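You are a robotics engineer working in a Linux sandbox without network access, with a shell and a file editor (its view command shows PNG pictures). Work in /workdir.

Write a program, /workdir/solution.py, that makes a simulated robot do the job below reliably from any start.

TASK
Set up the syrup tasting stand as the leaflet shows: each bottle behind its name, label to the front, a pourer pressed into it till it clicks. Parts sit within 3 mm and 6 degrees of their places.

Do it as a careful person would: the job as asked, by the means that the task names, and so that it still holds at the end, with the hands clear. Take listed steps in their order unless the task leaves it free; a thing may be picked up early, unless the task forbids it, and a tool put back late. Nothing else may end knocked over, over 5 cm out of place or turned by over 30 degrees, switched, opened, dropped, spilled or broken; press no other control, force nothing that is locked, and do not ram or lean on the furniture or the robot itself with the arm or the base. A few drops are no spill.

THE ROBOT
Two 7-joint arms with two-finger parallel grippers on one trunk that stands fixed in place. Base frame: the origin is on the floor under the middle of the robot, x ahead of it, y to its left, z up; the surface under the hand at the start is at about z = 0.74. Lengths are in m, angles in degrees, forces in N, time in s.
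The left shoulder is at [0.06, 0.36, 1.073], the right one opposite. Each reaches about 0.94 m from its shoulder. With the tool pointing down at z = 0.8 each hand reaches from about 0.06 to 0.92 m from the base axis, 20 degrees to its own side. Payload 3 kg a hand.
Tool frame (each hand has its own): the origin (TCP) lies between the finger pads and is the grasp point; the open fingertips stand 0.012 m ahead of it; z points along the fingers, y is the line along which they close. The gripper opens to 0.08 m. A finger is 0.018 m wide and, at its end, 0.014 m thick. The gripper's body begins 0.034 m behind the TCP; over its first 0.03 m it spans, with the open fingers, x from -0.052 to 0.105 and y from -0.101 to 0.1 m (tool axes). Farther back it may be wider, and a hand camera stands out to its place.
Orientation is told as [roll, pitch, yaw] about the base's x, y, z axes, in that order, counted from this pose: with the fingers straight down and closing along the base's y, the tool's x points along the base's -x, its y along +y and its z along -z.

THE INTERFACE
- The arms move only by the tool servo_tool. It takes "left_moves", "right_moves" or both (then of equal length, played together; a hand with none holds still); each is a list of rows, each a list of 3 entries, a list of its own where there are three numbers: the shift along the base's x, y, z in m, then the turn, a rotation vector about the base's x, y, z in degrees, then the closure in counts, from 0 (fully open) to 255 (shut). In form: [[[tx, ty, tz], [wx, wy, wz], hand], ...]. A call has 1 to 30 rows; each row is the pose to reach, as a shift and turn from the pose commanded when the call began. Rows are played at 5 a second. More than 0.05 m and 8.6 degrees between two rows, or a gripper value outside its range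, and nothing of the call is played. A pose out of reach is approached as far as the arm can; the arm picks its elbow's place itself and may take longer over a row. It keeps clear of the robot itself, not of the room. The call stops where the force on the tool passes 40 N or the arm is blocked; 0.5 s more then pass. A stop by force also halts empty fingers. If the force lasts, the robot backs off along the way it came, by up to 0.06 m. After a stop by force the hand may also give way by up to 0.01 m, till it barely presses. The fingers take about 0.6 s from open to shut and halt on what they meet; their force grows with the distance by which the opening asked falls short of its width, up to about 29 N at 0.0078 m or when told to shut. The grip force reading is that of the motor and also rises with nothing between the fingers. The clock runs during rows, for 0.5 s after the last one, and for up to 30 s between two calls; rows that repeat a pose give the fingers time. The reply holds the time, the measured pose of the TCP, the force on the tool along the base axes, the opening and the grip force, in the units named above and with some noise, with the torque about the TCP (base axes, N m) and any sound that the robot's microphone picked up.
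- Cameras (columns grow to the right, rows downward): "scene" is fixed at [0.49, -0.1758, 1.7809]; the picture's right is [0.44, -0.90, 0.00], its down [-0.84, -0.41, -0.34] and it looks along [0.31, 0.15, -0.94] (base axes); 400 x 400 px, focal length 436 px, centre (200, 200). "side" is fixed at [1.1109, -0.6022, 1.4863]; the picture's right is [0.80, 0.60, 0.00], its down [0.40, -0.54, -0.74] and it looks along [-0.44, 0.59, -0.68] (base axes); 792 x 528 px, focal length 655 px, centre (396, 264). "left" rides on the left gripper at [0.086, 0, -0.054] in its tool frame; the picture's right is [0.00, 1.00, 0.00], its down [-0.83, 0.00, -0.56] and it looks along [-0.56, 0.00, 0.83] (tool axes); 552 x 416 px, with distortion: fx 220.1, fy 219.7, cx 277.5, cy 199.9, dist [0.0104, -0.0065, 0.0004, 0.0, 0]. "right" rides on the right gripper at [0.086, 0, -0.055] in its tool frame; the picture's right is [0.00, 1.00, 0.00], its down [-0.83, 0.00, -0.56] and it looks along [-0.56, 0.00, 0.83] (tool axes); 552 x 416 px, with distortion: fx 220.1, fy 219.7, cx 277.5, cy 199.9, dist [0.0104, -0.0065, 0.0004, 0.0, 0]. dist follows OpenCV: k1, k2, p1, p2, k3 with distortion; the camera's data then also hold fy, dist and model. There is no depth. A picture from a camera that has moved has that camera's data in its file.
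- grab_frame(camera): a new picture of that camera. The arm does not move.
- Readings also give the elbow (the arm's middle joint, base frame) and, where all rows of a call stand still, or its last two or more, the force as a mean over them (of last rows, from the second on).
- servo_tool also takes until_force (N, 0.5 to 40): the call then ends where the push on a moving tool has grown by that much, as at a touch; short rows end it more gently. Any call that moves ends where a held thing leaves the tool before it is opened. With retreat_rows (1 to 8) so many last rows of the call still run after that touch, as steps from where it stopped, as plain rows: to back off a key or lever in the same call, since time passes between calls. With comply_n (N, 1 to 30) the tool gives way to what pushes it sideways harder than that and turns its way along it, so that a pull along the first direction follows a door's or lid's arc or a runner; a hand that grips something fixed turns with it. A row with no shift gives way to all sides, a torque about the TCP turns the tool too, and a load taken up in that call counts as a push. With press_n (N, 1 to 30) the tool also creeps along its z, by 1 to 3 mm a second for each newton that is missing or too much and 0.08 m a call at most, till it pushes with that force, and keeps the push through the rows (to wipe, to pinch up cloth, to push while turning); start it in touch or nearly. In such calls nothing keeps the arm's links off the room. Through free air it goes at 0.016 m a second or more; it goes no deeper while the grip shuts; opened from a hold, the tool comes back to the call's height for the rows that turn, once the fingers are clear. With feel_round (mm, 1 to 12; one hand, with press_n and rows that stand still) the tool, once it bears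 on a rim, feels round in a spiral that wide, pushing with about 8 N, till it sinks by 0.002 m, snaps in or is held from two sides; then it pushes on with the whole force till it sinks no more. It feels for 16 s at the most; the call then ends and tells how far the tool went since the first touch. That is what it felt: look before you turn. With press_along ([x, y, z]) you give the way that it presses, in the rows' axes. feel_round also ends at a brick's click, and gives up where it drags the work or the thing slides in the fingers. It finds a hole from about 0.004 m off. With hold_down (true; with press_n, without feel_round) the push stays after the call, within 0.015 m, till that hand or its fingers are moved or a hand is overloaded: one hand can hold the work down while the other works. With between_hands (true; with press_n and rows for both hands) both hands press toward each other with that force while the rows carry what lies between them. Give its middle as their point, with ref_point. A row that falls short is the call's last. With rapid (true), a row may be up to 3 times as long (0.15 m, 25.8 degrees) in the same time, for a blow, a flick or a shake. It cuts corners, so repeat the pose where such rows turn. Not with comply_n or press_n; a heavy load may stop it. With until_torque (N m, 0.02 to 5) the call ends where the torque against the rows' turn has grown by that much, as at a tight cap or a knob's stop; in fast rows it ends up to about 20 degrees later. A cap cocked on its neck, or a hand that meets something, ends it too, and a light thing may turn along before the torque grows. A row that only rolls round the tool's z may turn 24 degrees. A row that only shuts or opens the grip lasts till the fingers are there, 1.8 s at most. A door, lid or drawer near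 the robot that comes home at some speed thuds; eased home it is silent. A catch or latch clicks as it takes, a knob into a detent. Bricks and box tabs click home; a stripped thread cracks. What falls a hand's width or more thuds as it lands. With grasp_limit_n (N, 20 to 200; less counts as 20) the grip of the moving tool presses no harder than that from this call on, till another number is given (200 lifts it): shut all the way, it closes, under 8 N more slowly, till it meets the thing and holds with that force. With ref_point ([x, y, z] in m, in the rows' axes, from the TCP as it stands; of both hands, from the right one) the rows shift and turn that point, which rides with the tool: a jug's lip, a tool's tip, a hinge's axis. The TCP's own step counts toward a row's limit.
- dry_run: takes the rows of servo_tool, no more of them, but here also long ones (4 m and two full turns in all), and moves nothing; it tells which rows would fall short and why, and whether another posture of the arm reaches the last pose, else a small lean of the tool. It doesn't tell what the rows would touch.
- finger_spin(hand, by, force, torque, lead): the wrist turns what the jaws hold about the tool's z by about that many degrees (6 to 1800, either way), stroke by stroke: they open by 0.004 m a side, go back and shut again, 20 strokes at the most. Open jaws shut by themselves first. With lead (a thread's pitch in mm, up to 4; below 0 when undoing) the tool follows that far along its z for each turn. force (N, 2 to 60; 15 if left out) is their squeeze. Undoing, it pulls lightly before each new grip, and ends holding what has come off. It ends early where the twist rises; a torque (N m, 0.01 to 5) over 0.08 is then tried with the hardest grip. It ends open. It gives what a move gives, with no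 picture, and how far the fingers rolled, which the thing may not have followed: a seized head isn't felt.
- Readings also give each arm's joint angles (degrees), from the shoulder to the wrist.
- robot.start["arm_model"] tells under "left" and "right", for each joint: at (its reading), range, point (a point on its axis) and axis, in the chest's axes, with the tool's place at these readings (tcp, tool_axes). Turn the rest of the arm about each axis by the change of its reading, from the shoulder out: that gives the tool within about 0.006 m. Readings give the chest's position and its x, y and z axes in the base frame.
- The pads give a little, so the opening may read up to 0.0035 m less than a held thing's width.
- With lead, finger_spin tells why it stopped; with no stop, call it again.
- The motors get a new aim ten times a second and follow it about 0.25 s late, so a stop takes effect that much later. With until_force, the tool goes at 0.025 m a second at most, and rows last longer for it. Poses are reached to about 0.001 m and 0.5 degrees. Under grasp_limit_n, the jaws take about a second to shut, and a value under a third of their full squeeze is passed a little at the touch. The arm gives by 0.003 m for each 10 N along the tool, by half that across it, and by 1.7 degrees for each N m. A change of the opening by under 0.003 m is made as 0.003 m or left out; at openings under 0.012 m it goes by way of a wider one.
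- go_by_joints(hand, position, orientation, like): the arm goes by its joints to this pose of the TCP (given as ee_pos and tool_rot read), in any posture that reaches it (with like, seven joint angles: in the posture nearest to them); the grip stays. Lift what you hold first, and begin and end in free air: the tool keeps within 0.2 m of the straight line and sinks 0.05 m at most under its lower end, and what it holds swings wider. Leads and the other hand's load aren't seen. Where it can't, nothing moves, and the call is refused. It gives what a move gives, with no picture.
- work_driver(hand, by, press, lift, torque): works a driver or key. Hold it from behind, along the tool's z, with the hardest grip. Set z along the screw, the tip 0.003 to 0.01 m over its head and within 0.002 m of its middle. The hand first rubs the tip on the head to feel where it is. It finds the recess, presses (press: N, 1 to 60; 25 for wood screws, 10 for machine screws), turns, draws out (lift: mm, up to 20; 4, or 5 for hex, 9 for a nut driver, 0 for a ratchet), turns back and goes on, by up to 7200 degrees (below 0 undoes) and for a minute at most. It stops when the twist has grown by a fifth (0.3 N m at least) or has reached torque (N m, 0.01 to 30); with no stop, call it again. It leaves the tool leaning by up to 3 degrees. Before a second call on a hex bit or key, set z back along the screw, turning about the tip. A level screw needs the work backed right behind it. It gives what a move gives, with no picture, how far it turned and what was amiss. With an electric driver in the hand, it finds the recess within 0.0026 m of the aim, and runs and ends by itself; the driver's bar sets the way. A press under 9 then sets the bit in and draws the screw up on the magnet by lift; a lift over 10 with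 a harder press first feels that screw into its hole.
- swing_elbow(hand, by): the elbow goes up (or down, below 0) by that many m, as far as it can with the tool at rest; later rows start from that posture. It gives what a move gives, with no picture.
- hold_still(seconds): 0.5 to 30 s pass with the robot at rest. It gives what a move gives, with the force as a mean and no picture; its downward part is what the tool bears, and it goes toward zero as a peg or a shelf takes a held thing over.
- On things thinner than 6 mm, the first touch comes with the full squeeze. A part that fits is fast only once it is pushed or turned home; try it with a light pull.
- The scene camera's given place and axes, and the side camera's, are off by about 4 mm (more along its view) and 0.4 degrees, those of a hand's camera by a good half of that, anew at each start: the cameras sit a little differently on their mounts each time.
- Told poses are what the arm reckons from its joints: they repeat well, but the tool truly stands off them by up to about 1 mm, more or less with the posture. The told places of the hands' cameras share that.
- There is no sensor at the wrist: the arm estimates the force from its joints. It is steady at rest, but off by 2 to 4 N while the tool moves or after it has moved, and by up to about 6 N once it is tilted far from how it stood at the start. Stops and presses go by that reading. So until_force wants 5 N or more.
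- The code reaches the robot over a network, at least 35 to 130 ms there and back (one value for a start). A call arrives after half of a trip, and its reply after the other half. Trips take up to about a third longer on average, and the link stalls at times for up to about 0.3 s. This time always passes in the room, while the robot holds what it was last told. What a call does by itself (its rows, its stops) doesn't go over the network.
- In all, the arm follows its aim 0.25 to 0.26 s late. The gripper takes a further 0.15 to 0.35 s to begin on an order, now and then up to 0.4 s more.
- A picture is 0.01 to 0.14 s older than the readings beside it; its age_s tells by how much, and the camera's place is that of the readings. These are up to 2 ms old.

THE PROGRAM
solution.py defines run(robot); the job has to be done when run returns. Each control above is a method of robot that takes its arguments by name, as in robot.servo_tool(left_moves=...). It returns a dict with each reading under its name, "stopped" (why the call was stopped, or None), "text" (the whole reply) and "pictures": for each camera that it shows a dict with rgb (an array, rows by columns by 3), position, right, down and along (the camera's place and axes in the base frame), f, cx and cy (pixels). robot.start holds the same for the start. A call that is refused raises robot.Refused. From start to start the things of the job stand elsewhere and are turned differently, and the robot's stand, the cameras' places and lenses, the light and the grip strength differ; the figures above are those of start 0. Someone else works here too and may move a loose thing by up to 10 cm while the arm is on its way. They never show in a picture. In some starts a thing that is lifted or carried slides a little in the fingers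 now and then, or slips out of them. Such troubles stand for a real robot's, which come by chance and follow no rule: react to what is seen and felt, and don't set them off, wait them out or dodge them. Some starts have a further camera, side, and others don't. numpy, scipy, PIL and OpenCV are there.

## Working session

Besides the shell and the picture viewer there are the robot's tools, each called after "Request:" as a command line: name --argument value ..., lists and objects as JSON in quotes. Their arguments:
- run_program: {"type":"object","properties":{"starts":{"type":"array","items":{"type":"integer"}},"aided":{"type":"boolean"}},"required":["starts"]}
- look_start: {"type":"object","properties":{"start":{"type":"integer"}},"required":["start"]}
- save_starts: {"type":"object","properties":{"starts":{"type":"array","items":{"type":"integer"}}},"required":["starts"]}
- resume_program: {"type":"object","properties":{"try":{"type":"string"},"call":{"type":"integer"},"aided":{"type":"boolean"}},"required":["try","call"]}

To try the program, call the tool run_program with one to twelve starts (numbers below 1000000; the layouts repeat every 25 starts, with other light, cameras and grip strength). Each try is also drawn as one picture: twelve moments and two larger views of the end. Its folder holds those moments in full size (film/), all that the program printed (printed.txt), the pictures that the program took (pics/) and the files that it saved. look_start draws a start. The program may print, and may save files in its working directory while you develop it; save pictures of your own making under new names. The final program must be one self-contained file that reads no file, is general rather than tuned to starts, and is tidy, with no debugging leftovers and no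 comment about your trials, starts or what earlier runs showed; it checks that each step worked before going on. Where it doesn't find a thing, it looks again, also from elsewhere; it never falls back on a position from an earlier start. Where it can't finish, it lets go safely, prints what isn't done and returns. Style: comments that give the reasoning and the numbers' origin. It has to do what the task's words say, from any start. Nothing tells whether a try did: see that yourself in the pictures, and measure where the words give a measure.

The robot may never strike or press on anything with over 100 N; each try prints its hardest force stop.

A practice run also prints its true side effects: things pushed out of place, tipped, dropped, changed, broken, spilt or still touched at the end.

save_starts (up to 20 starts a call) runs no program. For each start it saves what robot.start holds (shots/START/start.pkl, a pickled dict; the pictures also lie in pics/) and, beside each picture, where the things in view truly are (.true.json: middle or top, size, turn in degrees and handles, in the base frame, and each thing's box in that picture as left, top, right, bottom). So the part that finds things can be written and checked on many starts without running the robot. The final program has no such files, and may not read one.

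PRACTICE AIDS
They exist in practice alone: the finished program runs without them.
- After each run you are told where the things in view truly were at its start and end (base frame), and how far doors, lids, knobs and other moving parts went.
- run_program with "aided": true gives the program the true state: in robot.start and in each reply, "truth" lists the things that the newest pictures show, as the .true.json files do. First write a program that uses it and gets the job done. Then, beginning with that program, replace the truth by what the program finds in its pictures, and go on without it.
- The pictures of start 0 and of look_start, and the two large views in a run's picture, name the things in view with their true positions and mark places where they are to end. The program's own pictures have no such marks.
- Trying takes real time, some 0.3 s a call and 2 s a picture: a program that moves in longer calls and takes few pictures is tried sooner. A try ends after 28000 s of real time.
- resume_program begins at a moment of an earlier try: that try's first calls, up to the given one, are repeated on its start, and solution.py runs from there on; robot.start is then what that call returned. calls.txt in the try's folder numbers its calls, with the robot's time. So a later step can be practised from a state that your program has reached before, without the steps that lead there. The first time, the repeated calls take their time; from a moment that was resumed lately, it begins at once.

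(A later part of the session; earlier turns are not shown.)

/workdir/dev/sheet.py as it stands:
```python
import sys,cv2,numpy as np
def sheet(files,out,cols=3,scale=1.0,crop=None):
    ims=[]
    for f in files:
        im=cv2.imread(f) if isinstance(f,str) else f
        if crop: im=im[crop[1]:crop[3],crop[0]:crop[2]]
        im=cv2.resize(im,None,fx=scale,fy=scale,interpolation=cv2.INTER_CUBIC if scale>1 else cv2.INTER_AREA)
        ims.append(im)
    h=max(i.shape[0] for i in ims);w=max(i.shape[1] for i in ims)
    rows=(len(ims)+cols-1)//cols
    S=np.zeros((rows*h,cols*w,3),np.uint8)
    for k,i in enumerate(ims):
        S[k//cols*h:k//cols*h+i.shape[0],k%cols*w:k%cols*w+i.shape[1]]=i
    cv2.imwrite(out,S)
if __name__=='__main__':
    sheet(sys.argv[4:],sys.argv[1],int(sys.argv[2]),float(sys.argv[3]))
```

View /workdir/v/a.png

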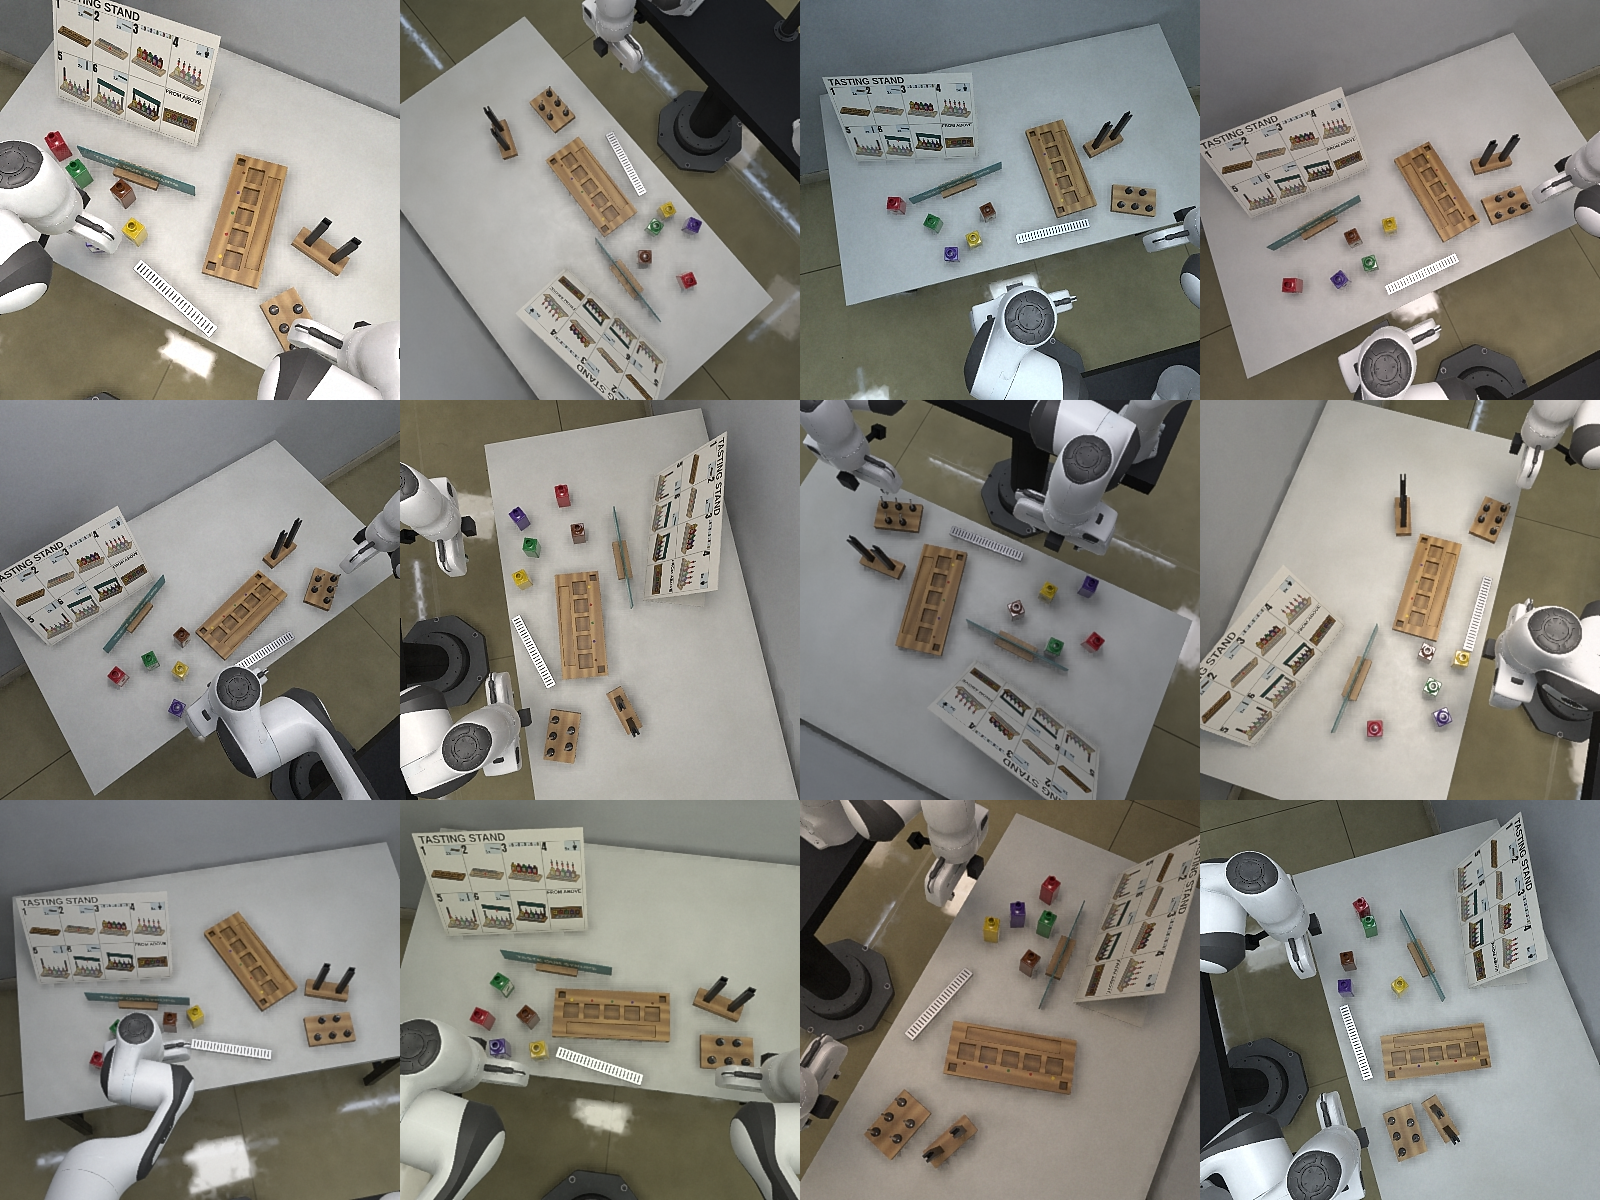

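View /workdir/v/b.png

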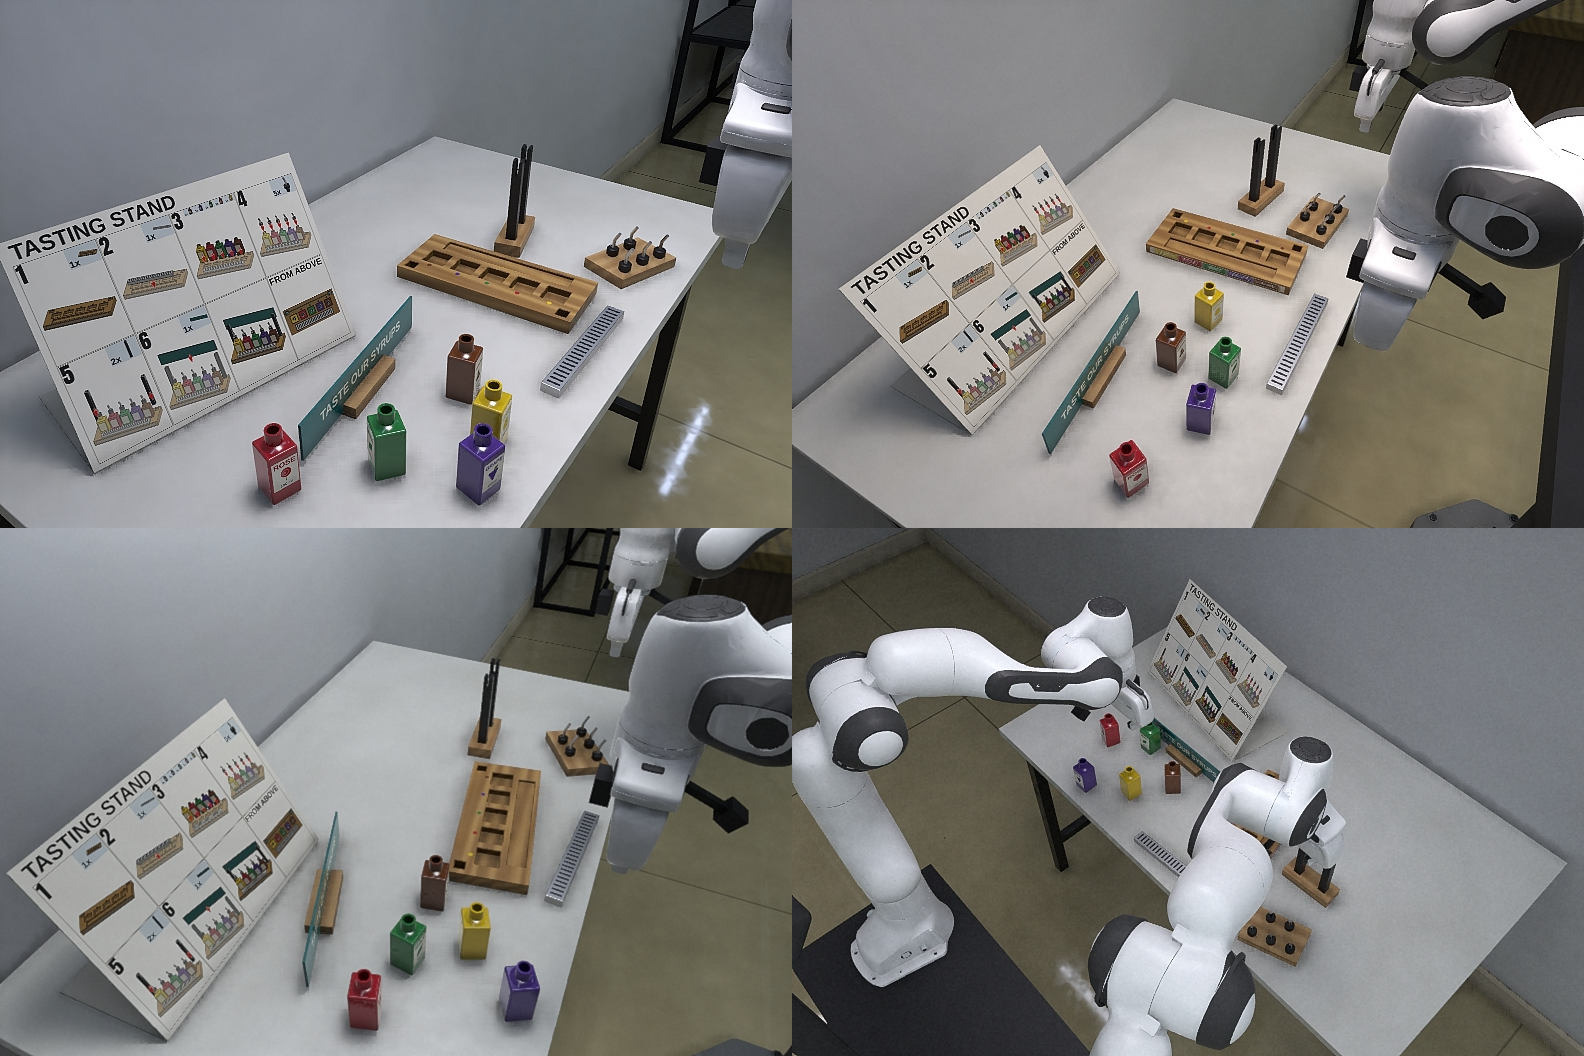

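```bash
cd /workdir; cat > dev/lib0.py <<'E'
import numpy as np, cv2, pickle, os, time
from scipy.spatial.transform import Rotation as Rot
R0=np.diag([-1.,1,-1])
def rpy(r,p,y): return Rot.from_euler('xyz',[r,p,y],degrees=True).as_matrix()@R0
def torpy(R): return Rot.from_matrix(R@R0).as_euler('xyz',degrees=True)
class Bot:
    def __init__(s,robot):
        s.r=robot; s.last=robot.start
        s.p={h:np.array(robot.start[h+'_ee_pos'],float) for h in('left','right')}
        s.R={h:rpy(*robot.start[h+'_tool_rot']) for h in('left','right')}
        s.g={h:0 if robot.start[h+'_grip_width']>0.078 else 255 for h in('left','right')}
        s.n=0
    def move(s,h,p=None,R=None,g=None,step=0.04,astep=8,extra=0,**kw):
        p=s.p[h] if p is None else np.array(p,float); R=s.R[h] if R is None else R
        if g is not None: s.g[h]=g
        while True:
            d=p-s.p[h]; w=Rot.from_matrix(R@s.R[h].T).as_rotvec(degrees=True)
            n=max(1,int(np.ceil(max(np.linalg.norm(d)/step,np.linalg.norm(w)/astep))))
            m=min(n,30-extra)
            rows=[[list(map(float,d*k/n)),list(map(float,w*k/n)),int(s.g[h])] for k in range(1,m+1)]
            if m==n: rows+= [rows[-1]]*extra
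            o=s.r.servo_tool(**{h+'_moves':rows},**kw); s.last=o
            s.p[h]=s.p[h]+d*m/n; s.R[h]=Rot.from_rotvec(w*m/n,degrees=True).as_matrix()@s.R[h]
            err=np.linalg.norm(np.array(o[h+'_ee_pos'])-s.p[h])
            if o['stopped'] or err>0.004:
                print('STOP/short',h,o['stopped'],round(err,4),o['text'][:300].replace('\n',' | '))
                s.p[h]=np.array(o[h+'_ee_pos']); s.R[h]=rpy(*o[h+'_tool_rot']); return o
            if m==n: return o
    def snap(s,cam,name):
        o=s.r.grab_frame(camera=cam)
        pickle.dump(o,open(f'{name}.pkl','wb'))
        return o
def campose(pos,along,up=(0,0,1)):
    """tool pose putting the hand camera at pos looking along; picture's down = world up-ish"""
    a=np.array(along,float);a/=np.linalg.norm(a)
    u=np.array(up,float);d=u-a*(u@a);d/=np.linalg.norm(d)
    r=np.cross(d,a)
    Ct=np.array([[0,1,0],[-0.8275,0,-0.5615],[-0.5615,0,0.8275]]).T
    R=np.array([r,d,a]).T@Ct.T
    R=Rot.from_matrix(R).as_matrix()
    return np.array(pos)-R@np.array([0.086,0,-0.054]),R
E
python3 - <<'E'
import pickle,numpy as np
d=pickle.load(open('/workdir/shots/0/start.pkl','rb'))['pictures']
def ray(c,u,v):
    r=c['along']+c['right']*(u-c['cx'])/c['f']+c['down']*(v-c['cy'])/c['f']; return c['position'],r/np.linalg.norm(r)
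def onz(c,u,v,z):
    o,r=ray(c,u,v); return o+r*(z-o[2])/r[2]
c=d['scene']
print(onz(c,56,100,.74),onz(c,196,146,.74))
print(onz(d['side'],582,347,.74))
E
cat > /tmp/body.py <<'E'
def run(robot):
    print(os.getcwd(), os.listdir('.'), os.path.exists('/workdir/dev/lib0.py'))
    print([m for m in dir(robot) if not m.startswith('_')])
    b=Bot(robot)
    b.move('left',[0.65,0.2,1.05])
    for i,(pos,al) in enumerate([([0.70,0.17,1.05],[0.8,0,-0.6]),([0.80,0.25,1.0],[0.8,0,-0.6]),([0.80,0.10,1.0],[0.8,0,-0.6]),([0.80,0.25,0.94],[0.8,0,-0.6]),([0.80,0.10,0.94],[0.8,0,-0.6])]):
        p,R=campose(pos,al)
        print(p,torpy(R))
        o=b.move('left',p,R,extra=1)
        if i==0: print(o['text'], o.keys(), list(o['pictures']))
        o=b.snap('left',f'leaf{i}')
        if i==0: print(o['text'], o.keys())
E
cat dev/lib0.py /tmp/body.py > solution.py
```

```text
[0.9196054  0.47903535 0.74      ] [0.96275095 0.06734505 0.74      ]
[0.95277066 0.06910046 0.74      ]
```

```bash
cd /workdir; cat > /tmp/body.py <<'E'
def run(robot):
    print(os.getcwd(), os.listdir('.'), os.path.exists('/workdir/dev/lib0.py'))
    print([m for m in dir(robot) if not m.startswith('_')])
    b=Bot(robot)
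    b.move('left',[0.65,0.2,1.05])
    for i,(pos,al) in enumerate([([0.76,0.27,1.04],[0.8,0,-0.6]),([0.85,0.37,1.0],[0.8,0,-0.6]),([0.85,0.18,1.0],[0.8,0,-0.6]),([0.85,0.18,0.92],[0.8,0,-0.6]),([0.85,0.37,0.92],[0.8,0,-0.6])]):
        p,R=campose(pos,al)
        print(p,torpy(R))
        o=b.move('left',p,R,extra=1)
        if i==0: print(o['text'], o.keys(), list(o['pictures']))
        o=b.snap('left',f'leaf{i}')
        if i==0: print(o['text'], o.keys())
E
cat dev/lib0.py /tmp/body.py > solution.py
```

```text
(no output)
```

Request:
run_program --starts '[0]' --aided true

```text
start 0: the program ran to its end; ended at 8 s after 11 calls; force stops 0; side effects: none; picture: runs/004_start0/film.png
truly, at the start (base frame, m): tasting stand base middle [0.83, -0.134, 0.753], turned 10.0 degrees; lemon taster bottle middle [0.673, 0.089, 0.789], turned -100.0 degrees; rose taster bottle middle [0.787, 0.375, 0.789], turned -123.0 degrees; mint taster bottle middle [0.745, 0.287, 0.789], turned -113.0 degrees; grape taster bottle middle [0.616, 0.159, 0.789], turned -56.0 degrees; caramel taster bottle middle [0.746, 0.162, 0.789], turned -106.0 degrees; sign post middle [0.84, -0.294, 0.833], turned -101.0 degrees; sign post middle [0.826, -0.363, 0.833], turned -101.0 degrees; drip grid middle [0.581, -0.063, 0.748], turned 75.0 degrees; tasting sign middle [0.816, 0.165, 0.775], turned -84.0 degrees; syrup pourer middle [0.653, -0.28, 0.779], turned -127.0 degrees; syrup pourer middle [0.626, -0.316, 0.779], turned -127.0 degrees; syrup pourer middle [0.6, -0.352, 0.779], turned -127.0 degrees; syrup pourer middle [0.68, -0.328, 0.779], turned -127.0 degrees; syrup pourer middle [0.653, -0.364, 0.779], turned -127.0 degrees; pourer block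 middle [0.647, -0.331, 0.75], turned -127.0 degrees
truly, at the end (base frame, m): tasting stand base middle [0.83, -0.134, 0.753], turned 10.0 degrees; lemon taster bottle middle [0.673, 0.089, 0.789], turned -100.0 degrees; rose taster bottle middle [0.787, 0.375, 0.789], turned -123.0 degrees; mint taster bottle middle [0.745, 0.287, 0.789], turned -113.0 degrees; grape taster bottle middle [0.616, 0.159, 0.789], turned -56.0 degrees; caramel taster bottle middle [0.746, 0.162, 0.789], turned -106.0 degrees; sign post middle [0.84, -0.294, 0.833], turned -101.0 degrees; sign post middle [0.826, -0.363, 0.833], turned -101.0 degrees; drip grid middle [0.581, -0.063, 0.748], turned 75.0 degrees; tasting sign middle [0.816, 0.165, 0.775], turned -84.0 degrees; syrup pourer middle [0.653, -0.28, 0.779], turned -127.0 degrees; syrup pourer middle [0.626, -0.316, 0.779], turned -127.0 degrees; syrup pourer middle [0.6, -0.352, 0.779], turned -127.0 degrees; syrup pourer middle [0.68, -0.328, 0.779], turned -127.0 degrees; syrup pourer middle [0.653, -0.364, 0.779], turned -127.0 degrees; stand leaflet middle [1.035, 0.281, 0.873], turned -86.0 degrees
idth: 0.0799
right_grasp_force: 0.1
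right_joint angles: [-2.2, -2.8, 0.1, 124.1, 0.0, 58.7, -2.0]
right_elbow: [0.127, -0.362, 1.3929]
left joints allow a turn about the tool's z of: [230.0, -120.0]
chest position: [0.0001, 0.0001, 1.0728]
chest axes: [[1.0, 0.0, -0.0001], [0.0, 1.0, 0.0], [0.0001, 0.0, 1.0]] dict_keys(['stopped', 'text', 'clock', 'left_ee_pos', 'left_tool_rot', 'left_force', 'left_ft_torque', 'left_grip_width', 'left_grasp_force', 'left_joint angles', 'left_elbow', 'right_ee_pos', 'right_tool_rot', 'right_force', 'right_ft_torque', 'right_grip_width', 'right_grasp_force', 'right_joint angles', 'right_elbow', "left joints allow a turn about the tool's z of", 'chest position', 'chest axes', 'truth', 'pictures']) []
taken dict_keys(['stopped', 'text', 'taken', 'truth', 'pictures'])
[0.9488837  0.37       0.97689124] [  0.         -18.97125441   0.        ]
STOP/short left None 0.0356 clock: 4.8 | left_ee_pos: [0.925, 0.3453, 0.9863] | left_tool_rot: [0.0, -18.9, 0.1] | left_force: [0.0, -1.1, 0.8] | left_ft_torque: [0.07, -0.04, 0.05] | left_grip_width: 0.0799 | left_grasp_force: 0.1 | left_joint angles: [1.1, 69.2, 0.0, 26.3, -0.5, 65.6, 1.3] | left_elbow: [0.3851, 0.354, 1.1081] | left hand out
[0.9488837  0.18       0.97689124] [  0.         -18.97125441   0.        ]
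STOP/short left None 0.1566 clock: 5.6 | left_ee_pos: [0.9251, 0.3345, 0.9855] | left_tool_rot: [0.1, -19.0, 0.2] | left_force: [0.7, -0.4, 0.3] | left_ft_torque: [-0.04, 0.07, 0.11] | left_grip_width: 0.0799 | left_grasp_force: 0.0 | left_joint angles: [1.9, 68.6, -0.1, 27.6, -0.7, 64.8, 2.2] | left_elbow: [0.3838, 0.35, 1.1121] | left hand ou
[0.9488837  0.18       0.89689124] [  0.         -18.97125441   0.        ]
STOP/short left None 0.1564 clock: 6.6 | left_ee_pos: [0.9256, 0.314, 0.9742] | left_tool_rot: [0.1, -19.1, 0.1] | left_force: [0.9, -1.2, 0.9] | left_ft_torque: [0.08, 0.15, 0.16] | left_grip_width: 0.0799 | left_grasp_force: 0.0 | left_joint angles: [3.5, 69.2, -0.9, 28.2, -0.4, 63.6, 3.6] | left_elbow: [0.384, 0.3409, 1.1079] | left hand out
[0.9488837  0.37       0.89689124] [  0.         -18.97125441   0.        ]
STOP/short left None 0.0866 clock: 7.3 | left_ee_pos: [0.9277, 0.3208, 0.965] | left_tool_rot: [0.1, -19.4, 0.1] | left_force: [0.6, -0.4, 1.4] | left_ft_torque: [-0.03, 0.14, -0.08] | left_grip_width: 0.0799 | left_grasp_force: 0.0 | left_joint angles: [3.0, 71.1, -1.0, 26.1, -0.1, 63.4, 3.0] | left_elbow: [0.385, 0.3441, 1.097] | left hand ou
```

```bash
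cd /workdir; ls -R runs/004_start0; cat runs/004_start0/calls.txt; head -c 2500 runs/004_start0/printed.txt; grep -a STOP runs/004_start0/printed.txt | head -2
```

```text
runs/004_start0:
calls.txt
film
film.png
leaf0.pkl
leaf1.pkl
leaf2.pkl
leaf3.pkl
leaf4.pkl
pics
printed.txt
solution.py

runs/004_start0/film:
00_0s.png
01_0s.png
02_0s.png
03_6s.png
04_6s.png
05_6s.png
06_6s.png
07_6s.png
08_6s.png
09_8s.png
10_8s.png
11_8s.png

runs/004_start0/pics:
000_left.json
000_left.png
000_right.json
000_right.png
000_scene.json
000_scene.png
000_side.json
000_side.png
003_left.json
003_left.png
005_left.json
005_left.png
008_left.json
008_left.png
010_left.json
010_left.png
012_left.json
012_left.png
1 1.2 s servo_tool
2 3.1 s servo_tool
3 3.1 s grab_frame
4 4.8 s servo_tool
5 4.8 s grab_frame
6 5.6 s servo_tool
7 5.6 s grab_frame
8 6.6 s servo_tool
9 6.6 s grab_frame
10 7.3 s servo_tool
11 7.5 s grab_frame
/workdir/runs/004_start0 ['.link', 'solution.py', 'printed.txt', 'pics'] True
['Refused', 'start']
[0.8588837  0.27       1.01689124] [  0.         -18.97125441   0.        ]
clock: 3.1
left_ee_pos: [0.8589, 0.2707, 1.0159]
left_tool_rot: [0.1, -18.9, 0.1]
left_force: [0.4, -0.9, 1.5]
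left_ft_torque: [0.11, 0.09, 0.2]
left_grip_width: 0.0799
left_grasp_force: 0.1
left_joint angles: [7.7, 40.7, -1.4, 72.5, -1.9, 48.1, 8.0]
left_elbow: [0.3259, 0.3259, 1.2589]
right_ee_pos: [0.5856, -0.3794, 1.0567]
right_tool_rot: [0.0, 0.0, -0.1]
right_force: [0.0, 0.0, -0.9]
right_ft_torque: [-0.14, 0.05, -0.03]
right_grip_width: 0.0799
right_grasp_force: 0.1
right_joint angles: [-2.2, -2.8, 0.1, 124.1, 0.0, 58.7, -2.0]
right_elbow: [0.127, -0.362, 1.3929]
left joints allow a turn about the tool's z of: [230.0, -120.0]
chest position: [0.0001, 0.0001, 1.0728]
chest axes: [[1.0, 0.0, -0.0001], [0.0, 1.0, 0.0], [0.0001, 0.0, 1.0]] dict_keys(['stopped', 'text', 'clock', 'left_ee_pos', 'left_tool_rot', 'left_force', 'left_ft_torque', 'left_grip_width', 'left_grasp_force', 'left_joint angles', 'left_elbow', 'right_ee_pos', 'right_tool_rot', 'right_force', 'right_ft_torque', 'right_grip_width', 'right_grasp_force', 'right_joint angles', 'right_elbow', "left joints allow a turn about the tool's z of", 'chest position', 'chest axes', 'truth', 'pictures']) []
taken dict_keys(['stopped', 'text', 'taken', 'truth', 'pictures'])
[0.9488837  0.37       0.97689124] [  0.         -18.97125441   0.        ]
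STOP/short left None 0.0356 clock: 4.8 | left_ee_pos: [0.925, 0.3453, 0.9863] | left_tool_rot: [0.0, -18.9, 0.1] | left_force: [0.0, -1.1, 0.8] | left_ft_torque: [0.07, -0.04, 0.05] | left_grip_width: 0.0799 | left_grasp_force: 0.1 | left_joint angles: [1.1, 69.2, 0.0, 26.3, -0.5, 65.6, 1.3] | left_elbow: [0.3851, 0.354, 1.1081] | left hand out
[0.9488837  0.18       0.97689124] [  0.         -18.97125441   0.        ]
STOP/short left None 0.1566 clock: 5.6 | left_ee_pos: [0.9251, 0.3345, 0.9855] | left_tool_rot: [0.1, -19.0, 0.2] | left_force: [0.7, -0.4, 0.3] | left_ft_torque: [-0.04, 0.07, 0.11] | left_grip_width: 0.0799 | left_grasp_force: 0.0 | left_joint angles: [1.9, 68.6, -0.1, 27.6, -0.7, 64.8, 2.2] | left_elbow: [0.3838, 0.35, 1.1121] | left hand ou
[0.9488837  0.18       0.89689124] [  0.         -18.97125441   0.        ]
STOP/short left None 0.1564 clock: 6.6 | left_ee_pos: [0.9256, 0.314, 0.9742] | left_tool_rot: [0.1, -19.1, 0.1] | left_force: [0.9, -1.2, 0.9] | left_ft_STOP/short left None 0.0356 clock: 4.8 | left_ee_pos: [0.925, 0.3453, 0.9863] | left_tool_rot: [0.0, -18.9, 0.1] | left_force: [0.0, -1.1, 0.8] | left_ft_torque: [0.07, -0.04, 0.05] | left_grip_width: 0.0799 | left_grasp_force: 0.1 | left_joint angles: [1.1, 69.2, 0.0, 26.3, -0.5, 65.6, 1.3] | left_elbow: [0.3851, 0.354, 1.1081] | left hand out
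STOP/short left None 0.1566 clock: 5.6 | left_ee_pos: [0.9251, 0.3345, 0.9855] | left_tool_rot: [0.1, -19.0, 0.2] | left_force: [0.7, -0.4, 0.3] | left_ft_torque: [-0.04, 0.07, 0.11] | left_grip_width: 0.0799 | left_grasp_force: 0.0 | left_joint angles: [1.9, 68.6, -0.1, 27.6, -0.7, 64.8, 2.2] | left_elbow: [0.3838, 0.35, 1.1121] | left hand ou
```

View /workdir/runs/004_start0/film.png

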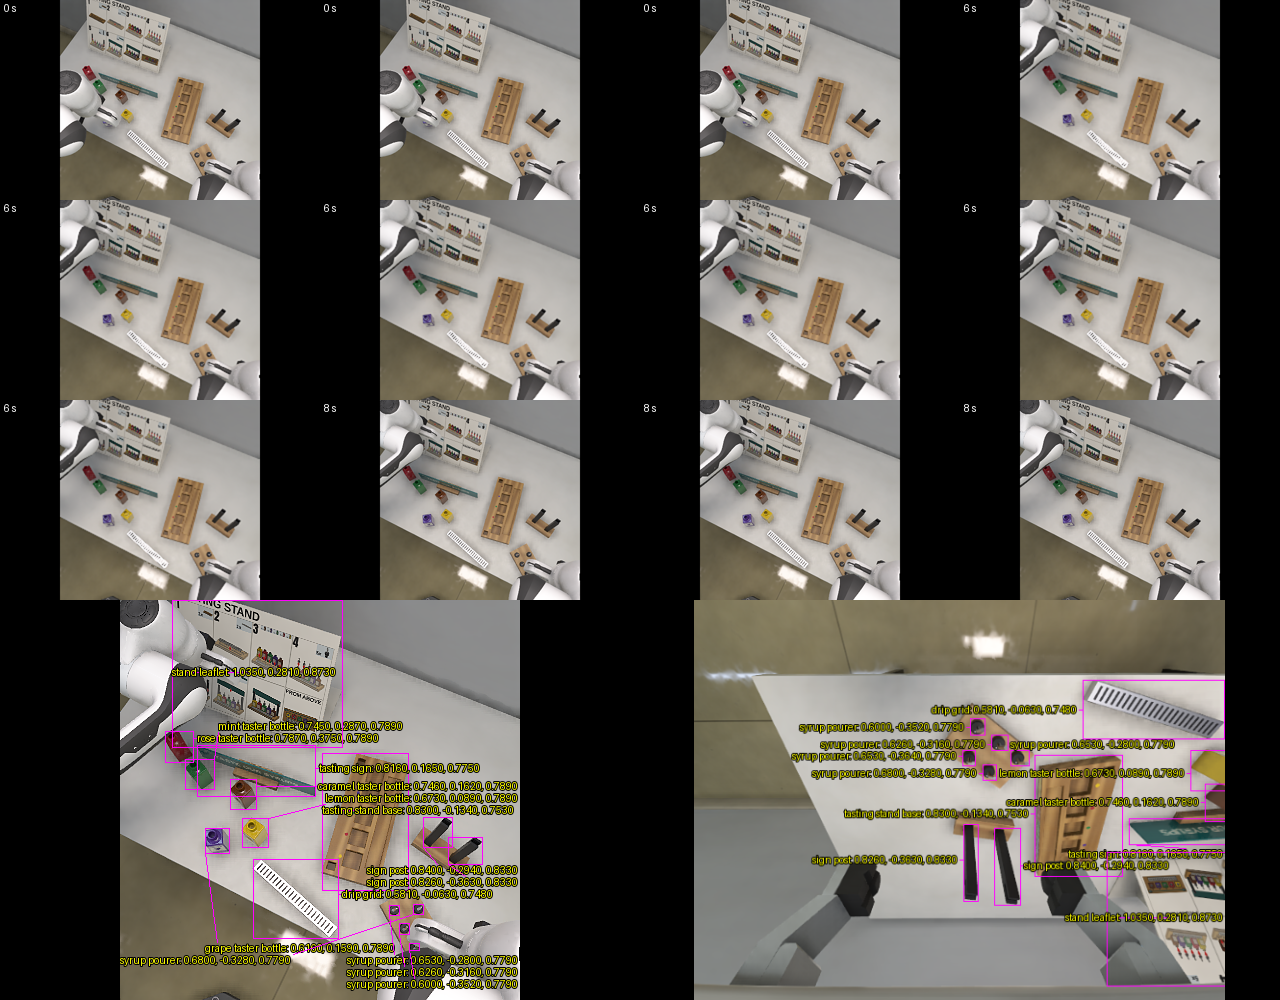

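```bash
cd /workdir; python3 - <<'E'
import cv2
for n in ('003','005','012'):
    im=cv2.imread(f'runs/004_start0/pics/{n}_left.png')[::-1,::-1]
    cv2.imwrite(f'v/l{n}.png',cv2.resize(im,None,fx=2.6,fy=2.6,interpolation=cv2.INTER_LANCZOS4))
E
```

```text
(no output)
```

View /workdir/v/l012.png

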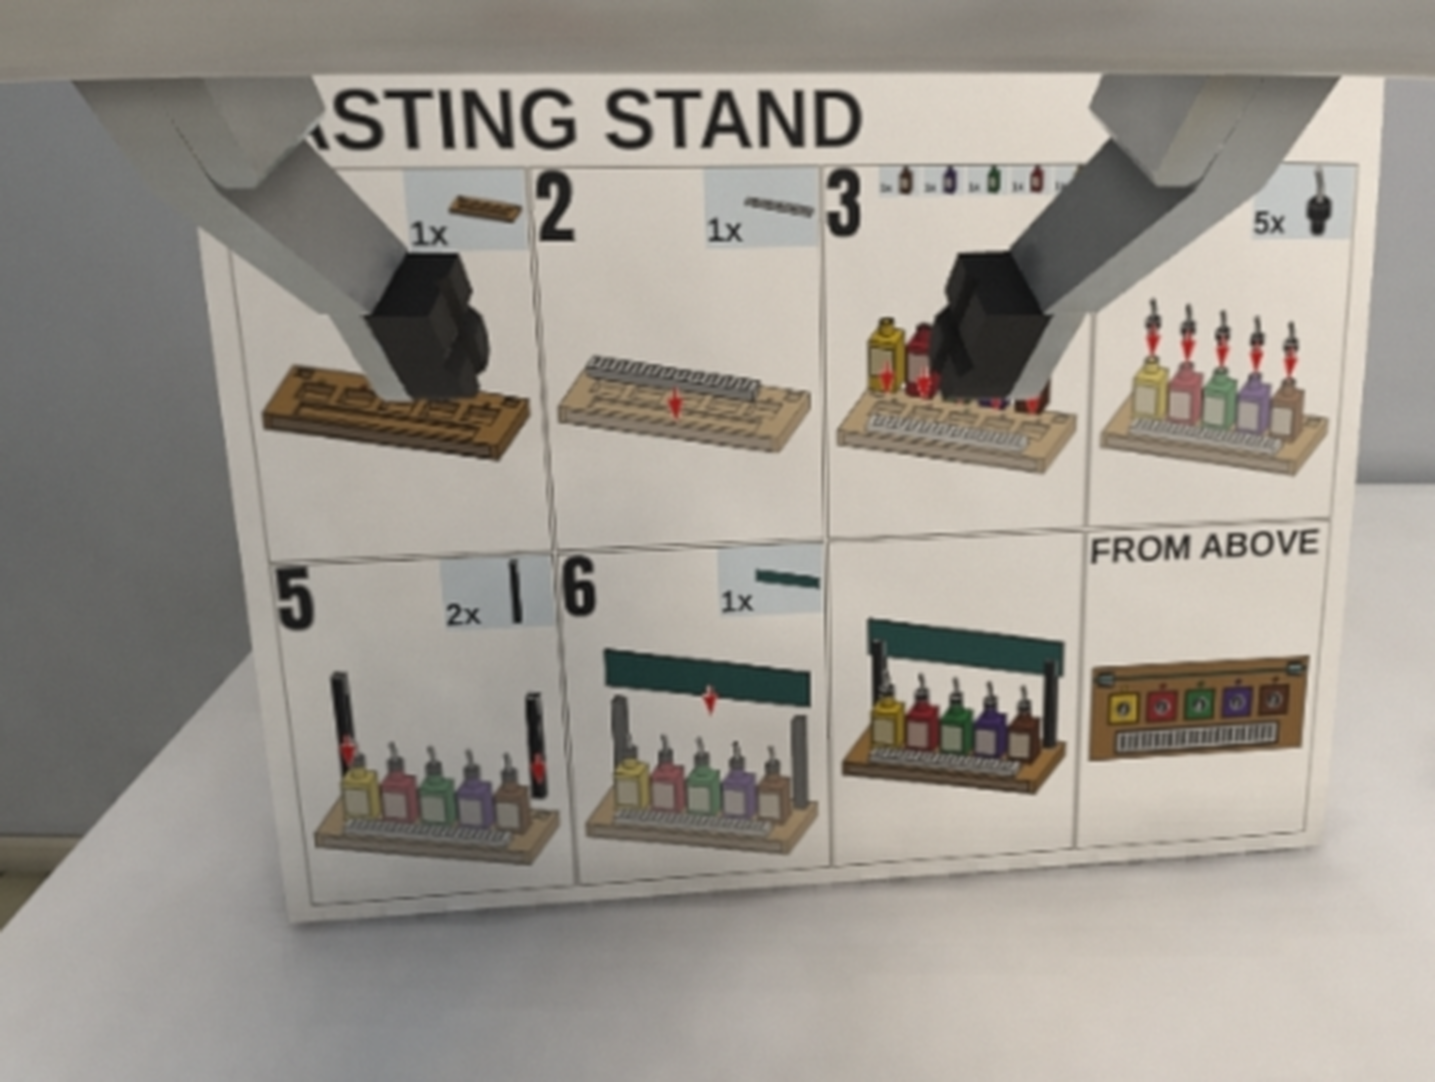

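```bash
cd /workdir; cat > dev/kin.py <<'E'
import numpy as np,pickle
from scipy.spatial.transform import Rotation as Rot
from scipy.optimize import least_squares
class Arm:
    def __init__(s,m,chest=(0,0,1.073)):
        s.at=np.array(m['at']);s.rng=np.array(m['range']);s.pt=np.array(m['point'])+chest;s.ax=np.array(m['axis'])
        s.ax/=np.linalg.norm(s.ax,axis=1)[:,None]
        s.tcp=np.array(m['tcp'])+chest;s.R=Rot.from_matrix(np.array(m['tool_axes']).T).as_matrix()
    def fk(s,q):
        R=np.eye(3);t=np.zeros(3);P=[];A=[]
        for i in range(7):
            P.append(R@s.pt[i]+t);A.append(R@s.ax[i])
            Ri=Rot.from_rotvec(s.ax[i]*np.radians(q[i]-s.at[i])).as_matrix()
            t=R@(s.pt[i]-Ri@s.pt[i])+t;R=R@Ri
        return R@s.tcp+t,R@s.R,np.array(P),np.array(A)
    def ik(s,p,R,q0=None):
        q0=s.at if q0 is None else q0
        def f(q):
            a,b,_,_=s.fk(q)
            return np.r_[(a-p)*1000,Rot.from_matrix(b@R.T).as_rotvec()*200,(q[2])*0.003]
        r=least_squares(f,np.clip(q0,s.rng[:,0]+1,s.rng[:,1]-1),bounds=(s.rng[:,0],s.rng[:,1]))
        return r.x,np.linalg.norm(r.fun[:6])
def arms(start):
    d=pickle.load(open(f'/workdir/shots/{start}/start.pkl','rb'))
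    return {h:Arm(d['arm_model'][h]) for h in('left','right')}
E
cat > /tmp/body.py <<'E'
def look(b,h,target,dist,az,el,name):
    """camera looks at target from azimuth az (direction of view), el = degrees below horizontal"""
    a,e=np.radians([az,el])
    al=np.array([np.cos(a)*np.cos(e),np.sin(a)*np.cos(e),-np.sin(e)])
    p,R=campose(np.array(target)-al*dist,al,up=(np.cos(a)*np.sin(e),np.sin(a)*np.sin(e),np.cos(e)))
    print(name,p.round(3),torpy(R).round())
    b.move(h,p,R,extra=1)
    b.snap(h,name)
def run(robot):
    b=Bot(robot)
    b.move('right',[0.6,-0.25,1.0])
    look(b,'right',[0.745,0,0.766],0.22,0,75,'b0')
    look(b,'right',[0.745,0.08,0.766],0.16,0,80,'b1')
    look(b,'right',[0.745,-0.08,0.766],0.16,0,80,'b2')
    look(b,'right',[0.69,-0.0,0.766],0.20,0,40,'b3')
    look(b,'right',[0.745,-0.08,0.766],0.18,60,55,'b4')
    look(b,'right',[0.606,0.013,0.75],0.15,0,60,'g0')
    look(b,'right',[0.606,-0.08,0.75],0.13,50,50,'g1')
    b.move('right',[0.62,-0.25,0.95],rpy(0,0,0))
    look(b,'right',[0.678,-0.292,0.78],0.14,0,56,'p0')
    look(b,'right',[0.678,-0.292,0.78],0.15,0,85,'p1')
    look(b,'right',[0.678,-0.292,0.78],0.15,0,25,'p2')
    look(b,'right',[0.678,-0.292,0.78],0.15,70,30,'p3')
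    b.move('right',[0.68,-0.3,0.98],rpy(0,0,0))
    look(b,'right',[0.87,-0.31,0.83],0.25,-19,30,'s0')
    b.move('right',[0.78,-0.3,1.0])
    look(b,'right',[0.87,-0.31,0.90],0.16,-19,45,'s1')
    look(b,'right',[0.858,-0.342,0.90],0.14,-19,60,'s2')
    b.move('right',[0.5,-0.4,1.05],rpy(0,0,0))
    b.move('left',[0.55,0.4,1.0])
    look(b,'left',[0.63,0.27,0.80],0.19,0,45,'t0')
    look(b,'left',[0.708,0.422,0.80],0.15,-17,25,'t1')
    look(b,'left',[0.708,0.422,0.82],0.14,-17,56,'t2')
    b.move('left',[0.70,0.35,0.95])
    look(b,'left',[0.847,0.303,0.78],0.2,0,50,'n0')
    look(b,'left',[0.847,0.303,0.78],0.2,-60,50,'n1')
E
cat dev/lib0.py /tmp/body.py > solution.py
```

```text
(no output)
```

Request:
run_program --starts '[1]' --aided true

```text
start 1: the program ran to its end; ended at 50 s after 45 calls; force stops 0; side effects: none; picture: runs/005_start1/film.png
truly, at the start (base frame, m): tasting stand base middle [0.745, 0.001, 0.753], turned -92.0 degrees; lemon taster bottle middle [0.615, 0.221, 0.789], turned -103.0 degrees; rose taster bottle middle [0.708, 0.422, 0.789], turned -107.0 degrees; mint taster bottle middle [0.68, 0.236, 0.789], turned -76.0 degrees; grape taster bottle middle [0.584, 0.308, 0.789], turned -65.0 degrees; caramel taster bottle middle [0.764, 0.286, 0.789], turned 140.0 degrees; sign post middle [0.881, -0.276, 0.833], turned -109.0 degrees; sign post middle [0.858, -0.342, 0.833], turned -109.0 degrees; drip grid middle [0.606, 0.013, 0.748], turned 78.0 degrees; tasting sign middle [0.847, 0.303, 0.775], turned -91.0 degrees; syrup pourer middle [0.652, -0.247, 0.779], turned -89.0 degrees; syrup pourer middle [0.653, -0.292, 0.779], turned -89.0 degrees; syrup pourer middle [0.653, -0.337, 0.779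], turned -89.0 degrees; syrup pourer middle [0.703, -0.27, 0.779], turned -89.0 degrees; syrup pourer middle [0.703, -0.315, 0.779], turned -89.0 degrees; pourer block middle [0.678, -0.292, 0.75], turned -89.0 degrees
truly, at the end (base frame, m): tasting stand base middle [0.745, 0.001, 0.753], turned -92.0 degrees; lemon taster bottle middle [0.615, 0.221, 0.789], turned -103.0 degrees; rose taster bottle middle [0.708, 0.422, 0.789], turned -107.0 degrees; mint taster bottle middle [0.68, 0.236, 0.789], turned -76.0 degrees; grape taster bottle middle [0.584, 0.308, 0.789], turned -65.0 degrees; caramel taster bottle middle [0.764, 0.286, 0.789], turned 140.0 degrees; sign post middle [0.881, -0.276, 0.833], turned -109.0 degrees; sign post middle [0.858, -0.342, 0.833], turned -109.0 degrees; drip grid middle [0.606, 0.013, 0.748], turned 78.0 degrees; tasting sign middle [0.847, 0.303, 0.775], turned -91.0 degrees; syrup pourer middle [0.652, -0.247, 0.779], turned -89.0 degrees; syrup pourer middle [0.653, -0.292, 0.779], turned -89.0 degrees; syrup pourer middle [0.653, -0.337, 0.779], turned -89.0 degrees; syrup pourer middle [0.703, -0.27, 0.779], turned -89.0 degrees; syrup pourer middle [0.703, -0.315, 0.779], turned -89.0 degrees; sign rest middle [0.847, 0.303, 0.75], turned -91.0 degrees
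b0 [0.752 0.    0.899] [ 0. 19.  0.]
STOP/short right None 0.0395 clock: 3.9 | left_ee_pos: [0.4613, 0.7225, 0.9987] | left_tool_rot: [0.1, 0.0, 0.0] | left_force: [0.7, 0.3, 1.3] | left_ft_torque: [-0.03, 0.15, -0.02] | left_grip_width: 0.08 | left_grasp_force: 0.1 | left_joint angles: [-43.6, 3.7, 1.5, 125.4, -0.2, 50.9, -41.9] | left_elbow: [0.136, 0.429, 1.383] | right_ee_pos: 
b1 [0.774 0.08  0.839] [ 0. 24.  0.]
STOP/short right None 0.1396 clock: 4.7 | left_ee_pos: [0.4614, 0.7225, 0.9986] | left_tool_rot: [0.1, 0.0, 0.0] | left_force: [0.8, 0.3, 1.2] | left_ft_torque: [-0.03, 0.15, -0.03] | left_grip_width: 0.08 | left_grasp_force: 0.0 | left_joint angles: [-43.6, 3.7, 1.5, 125.4, -0.2, 50.9, -41.9] | left_elbow: [0.136, 0.429, 1.383] | right_ee_pos: 
b2 [ 0.774 -0.08   0.839] [ 0. 24.  0.]
STOP/short right None 0.094 clock: 5.5 | left_ee_pos: [0.4614, 0.7225, 0.9986] | left_tool_rot: [0.1, 0.0, 0.0] | left_force: [0.8, 0.3, 1.6] | left_ft_torque: [-0.04, 0.13, -0.05] | left_grip_width: 0.08 | left_grasp_force: 0.0 | left_joint angles: [-43.6, 3.7, 1.5, 125.4, -0.2, 50.9, -41.9] | left_elbow: [0.136, 0.429, 1.383] | right_ee_pos: 
b3 [ 0.634 -0.     0.866] [  0. -16.   0.]
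b4 [ 0.737 -0.094  0.861] [ 0. -1. 60.]
g0 [0.613 0.013 0.82 ] [0. 4. 0.]
g1 [ 0.611 -0.074  0.805] [ 0. -6. 50.]
p0 [ 0.686 -0.292  0.842] [0. 0. 0.]
p1 [ 0.714 -0.292  0.84 ] [ 0. 29.  0.]
p2 [ 0.644 -0.292  0.841] [  0. -31.   0.]
p3 [ 0.668 -0.319  0.844] [ -0. -26.  70.]
s0 [ 0.761 -0.272  0.944] [ -0. -26. -19.]
s1 [ 0.852 -0.304  0.976] [  0. -11. -19.]
s2 [ 0.869 -0.346  0.961] [  0.   4. -19.]
STOP/short right None 0.017 clock: 32.9 | left_ee_pos: [0.4613, 0.7226, 0.9987] | left_tool_rot: [0.1, 0.0, 0.0] | left_force: [0.9, 0.2, 0.5] | left_ft_torque: [-0.03, 0.23, -0.05] | left_grip_width: 0.08 | left_grasp_force: 0.1 | left_joint angles: [-43.5, 3.6, 1.4, 125.4, -0.2, 50.9, -42.0] | left_elbow: [0.136, 0.429, 1.383] | right_ee_pos:
t0 [0.59  0.27  0.897] [  0. -11.   0.]
t1 [0.675 0.432 0.861] [ -0. -31. -17.]
t2 [0.715 0.42  0.882] [  0.   0. -17.]
n0 [0.809 0.303 0.888] [ 0. -6.  0.]
n1 [0.828 0.335 0.888] [  0.  -6. -60.]
```

```bash
cd /workdir; cat > dev/sh.py <<'E'
import sys,pickle,cv2,numpy as np
sys.path.insert(0,'/workdir/dev')
from sheet import sheet
def pic(f):
    o=pickle.load(open(f,'rb')); return list(o['pictures'].values())[0]
if __name__=='__main__':
    run,out,cols,scale=sys.argv[1:5]
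    sheet([np.ascontiguousarray(pic(f'{run}/{n}.pkl')['rgb'][::-1,::-1,::-1]) for n in sys.argv[5:]],out,int(cols),float(scale))
E
python3 dev/sh.py runs/005_start1 v/a.png 2 1.6 b0 b3 b4 g1;python3 dev/sh.py runs/005_start1 v/b.png 2 1.6 p0 p1 p2 p3; python3 dev/sh.py runs/005_start1 v/c.png 2 1.6 s0 s2 t1 n1
```

```text
(no output)
```

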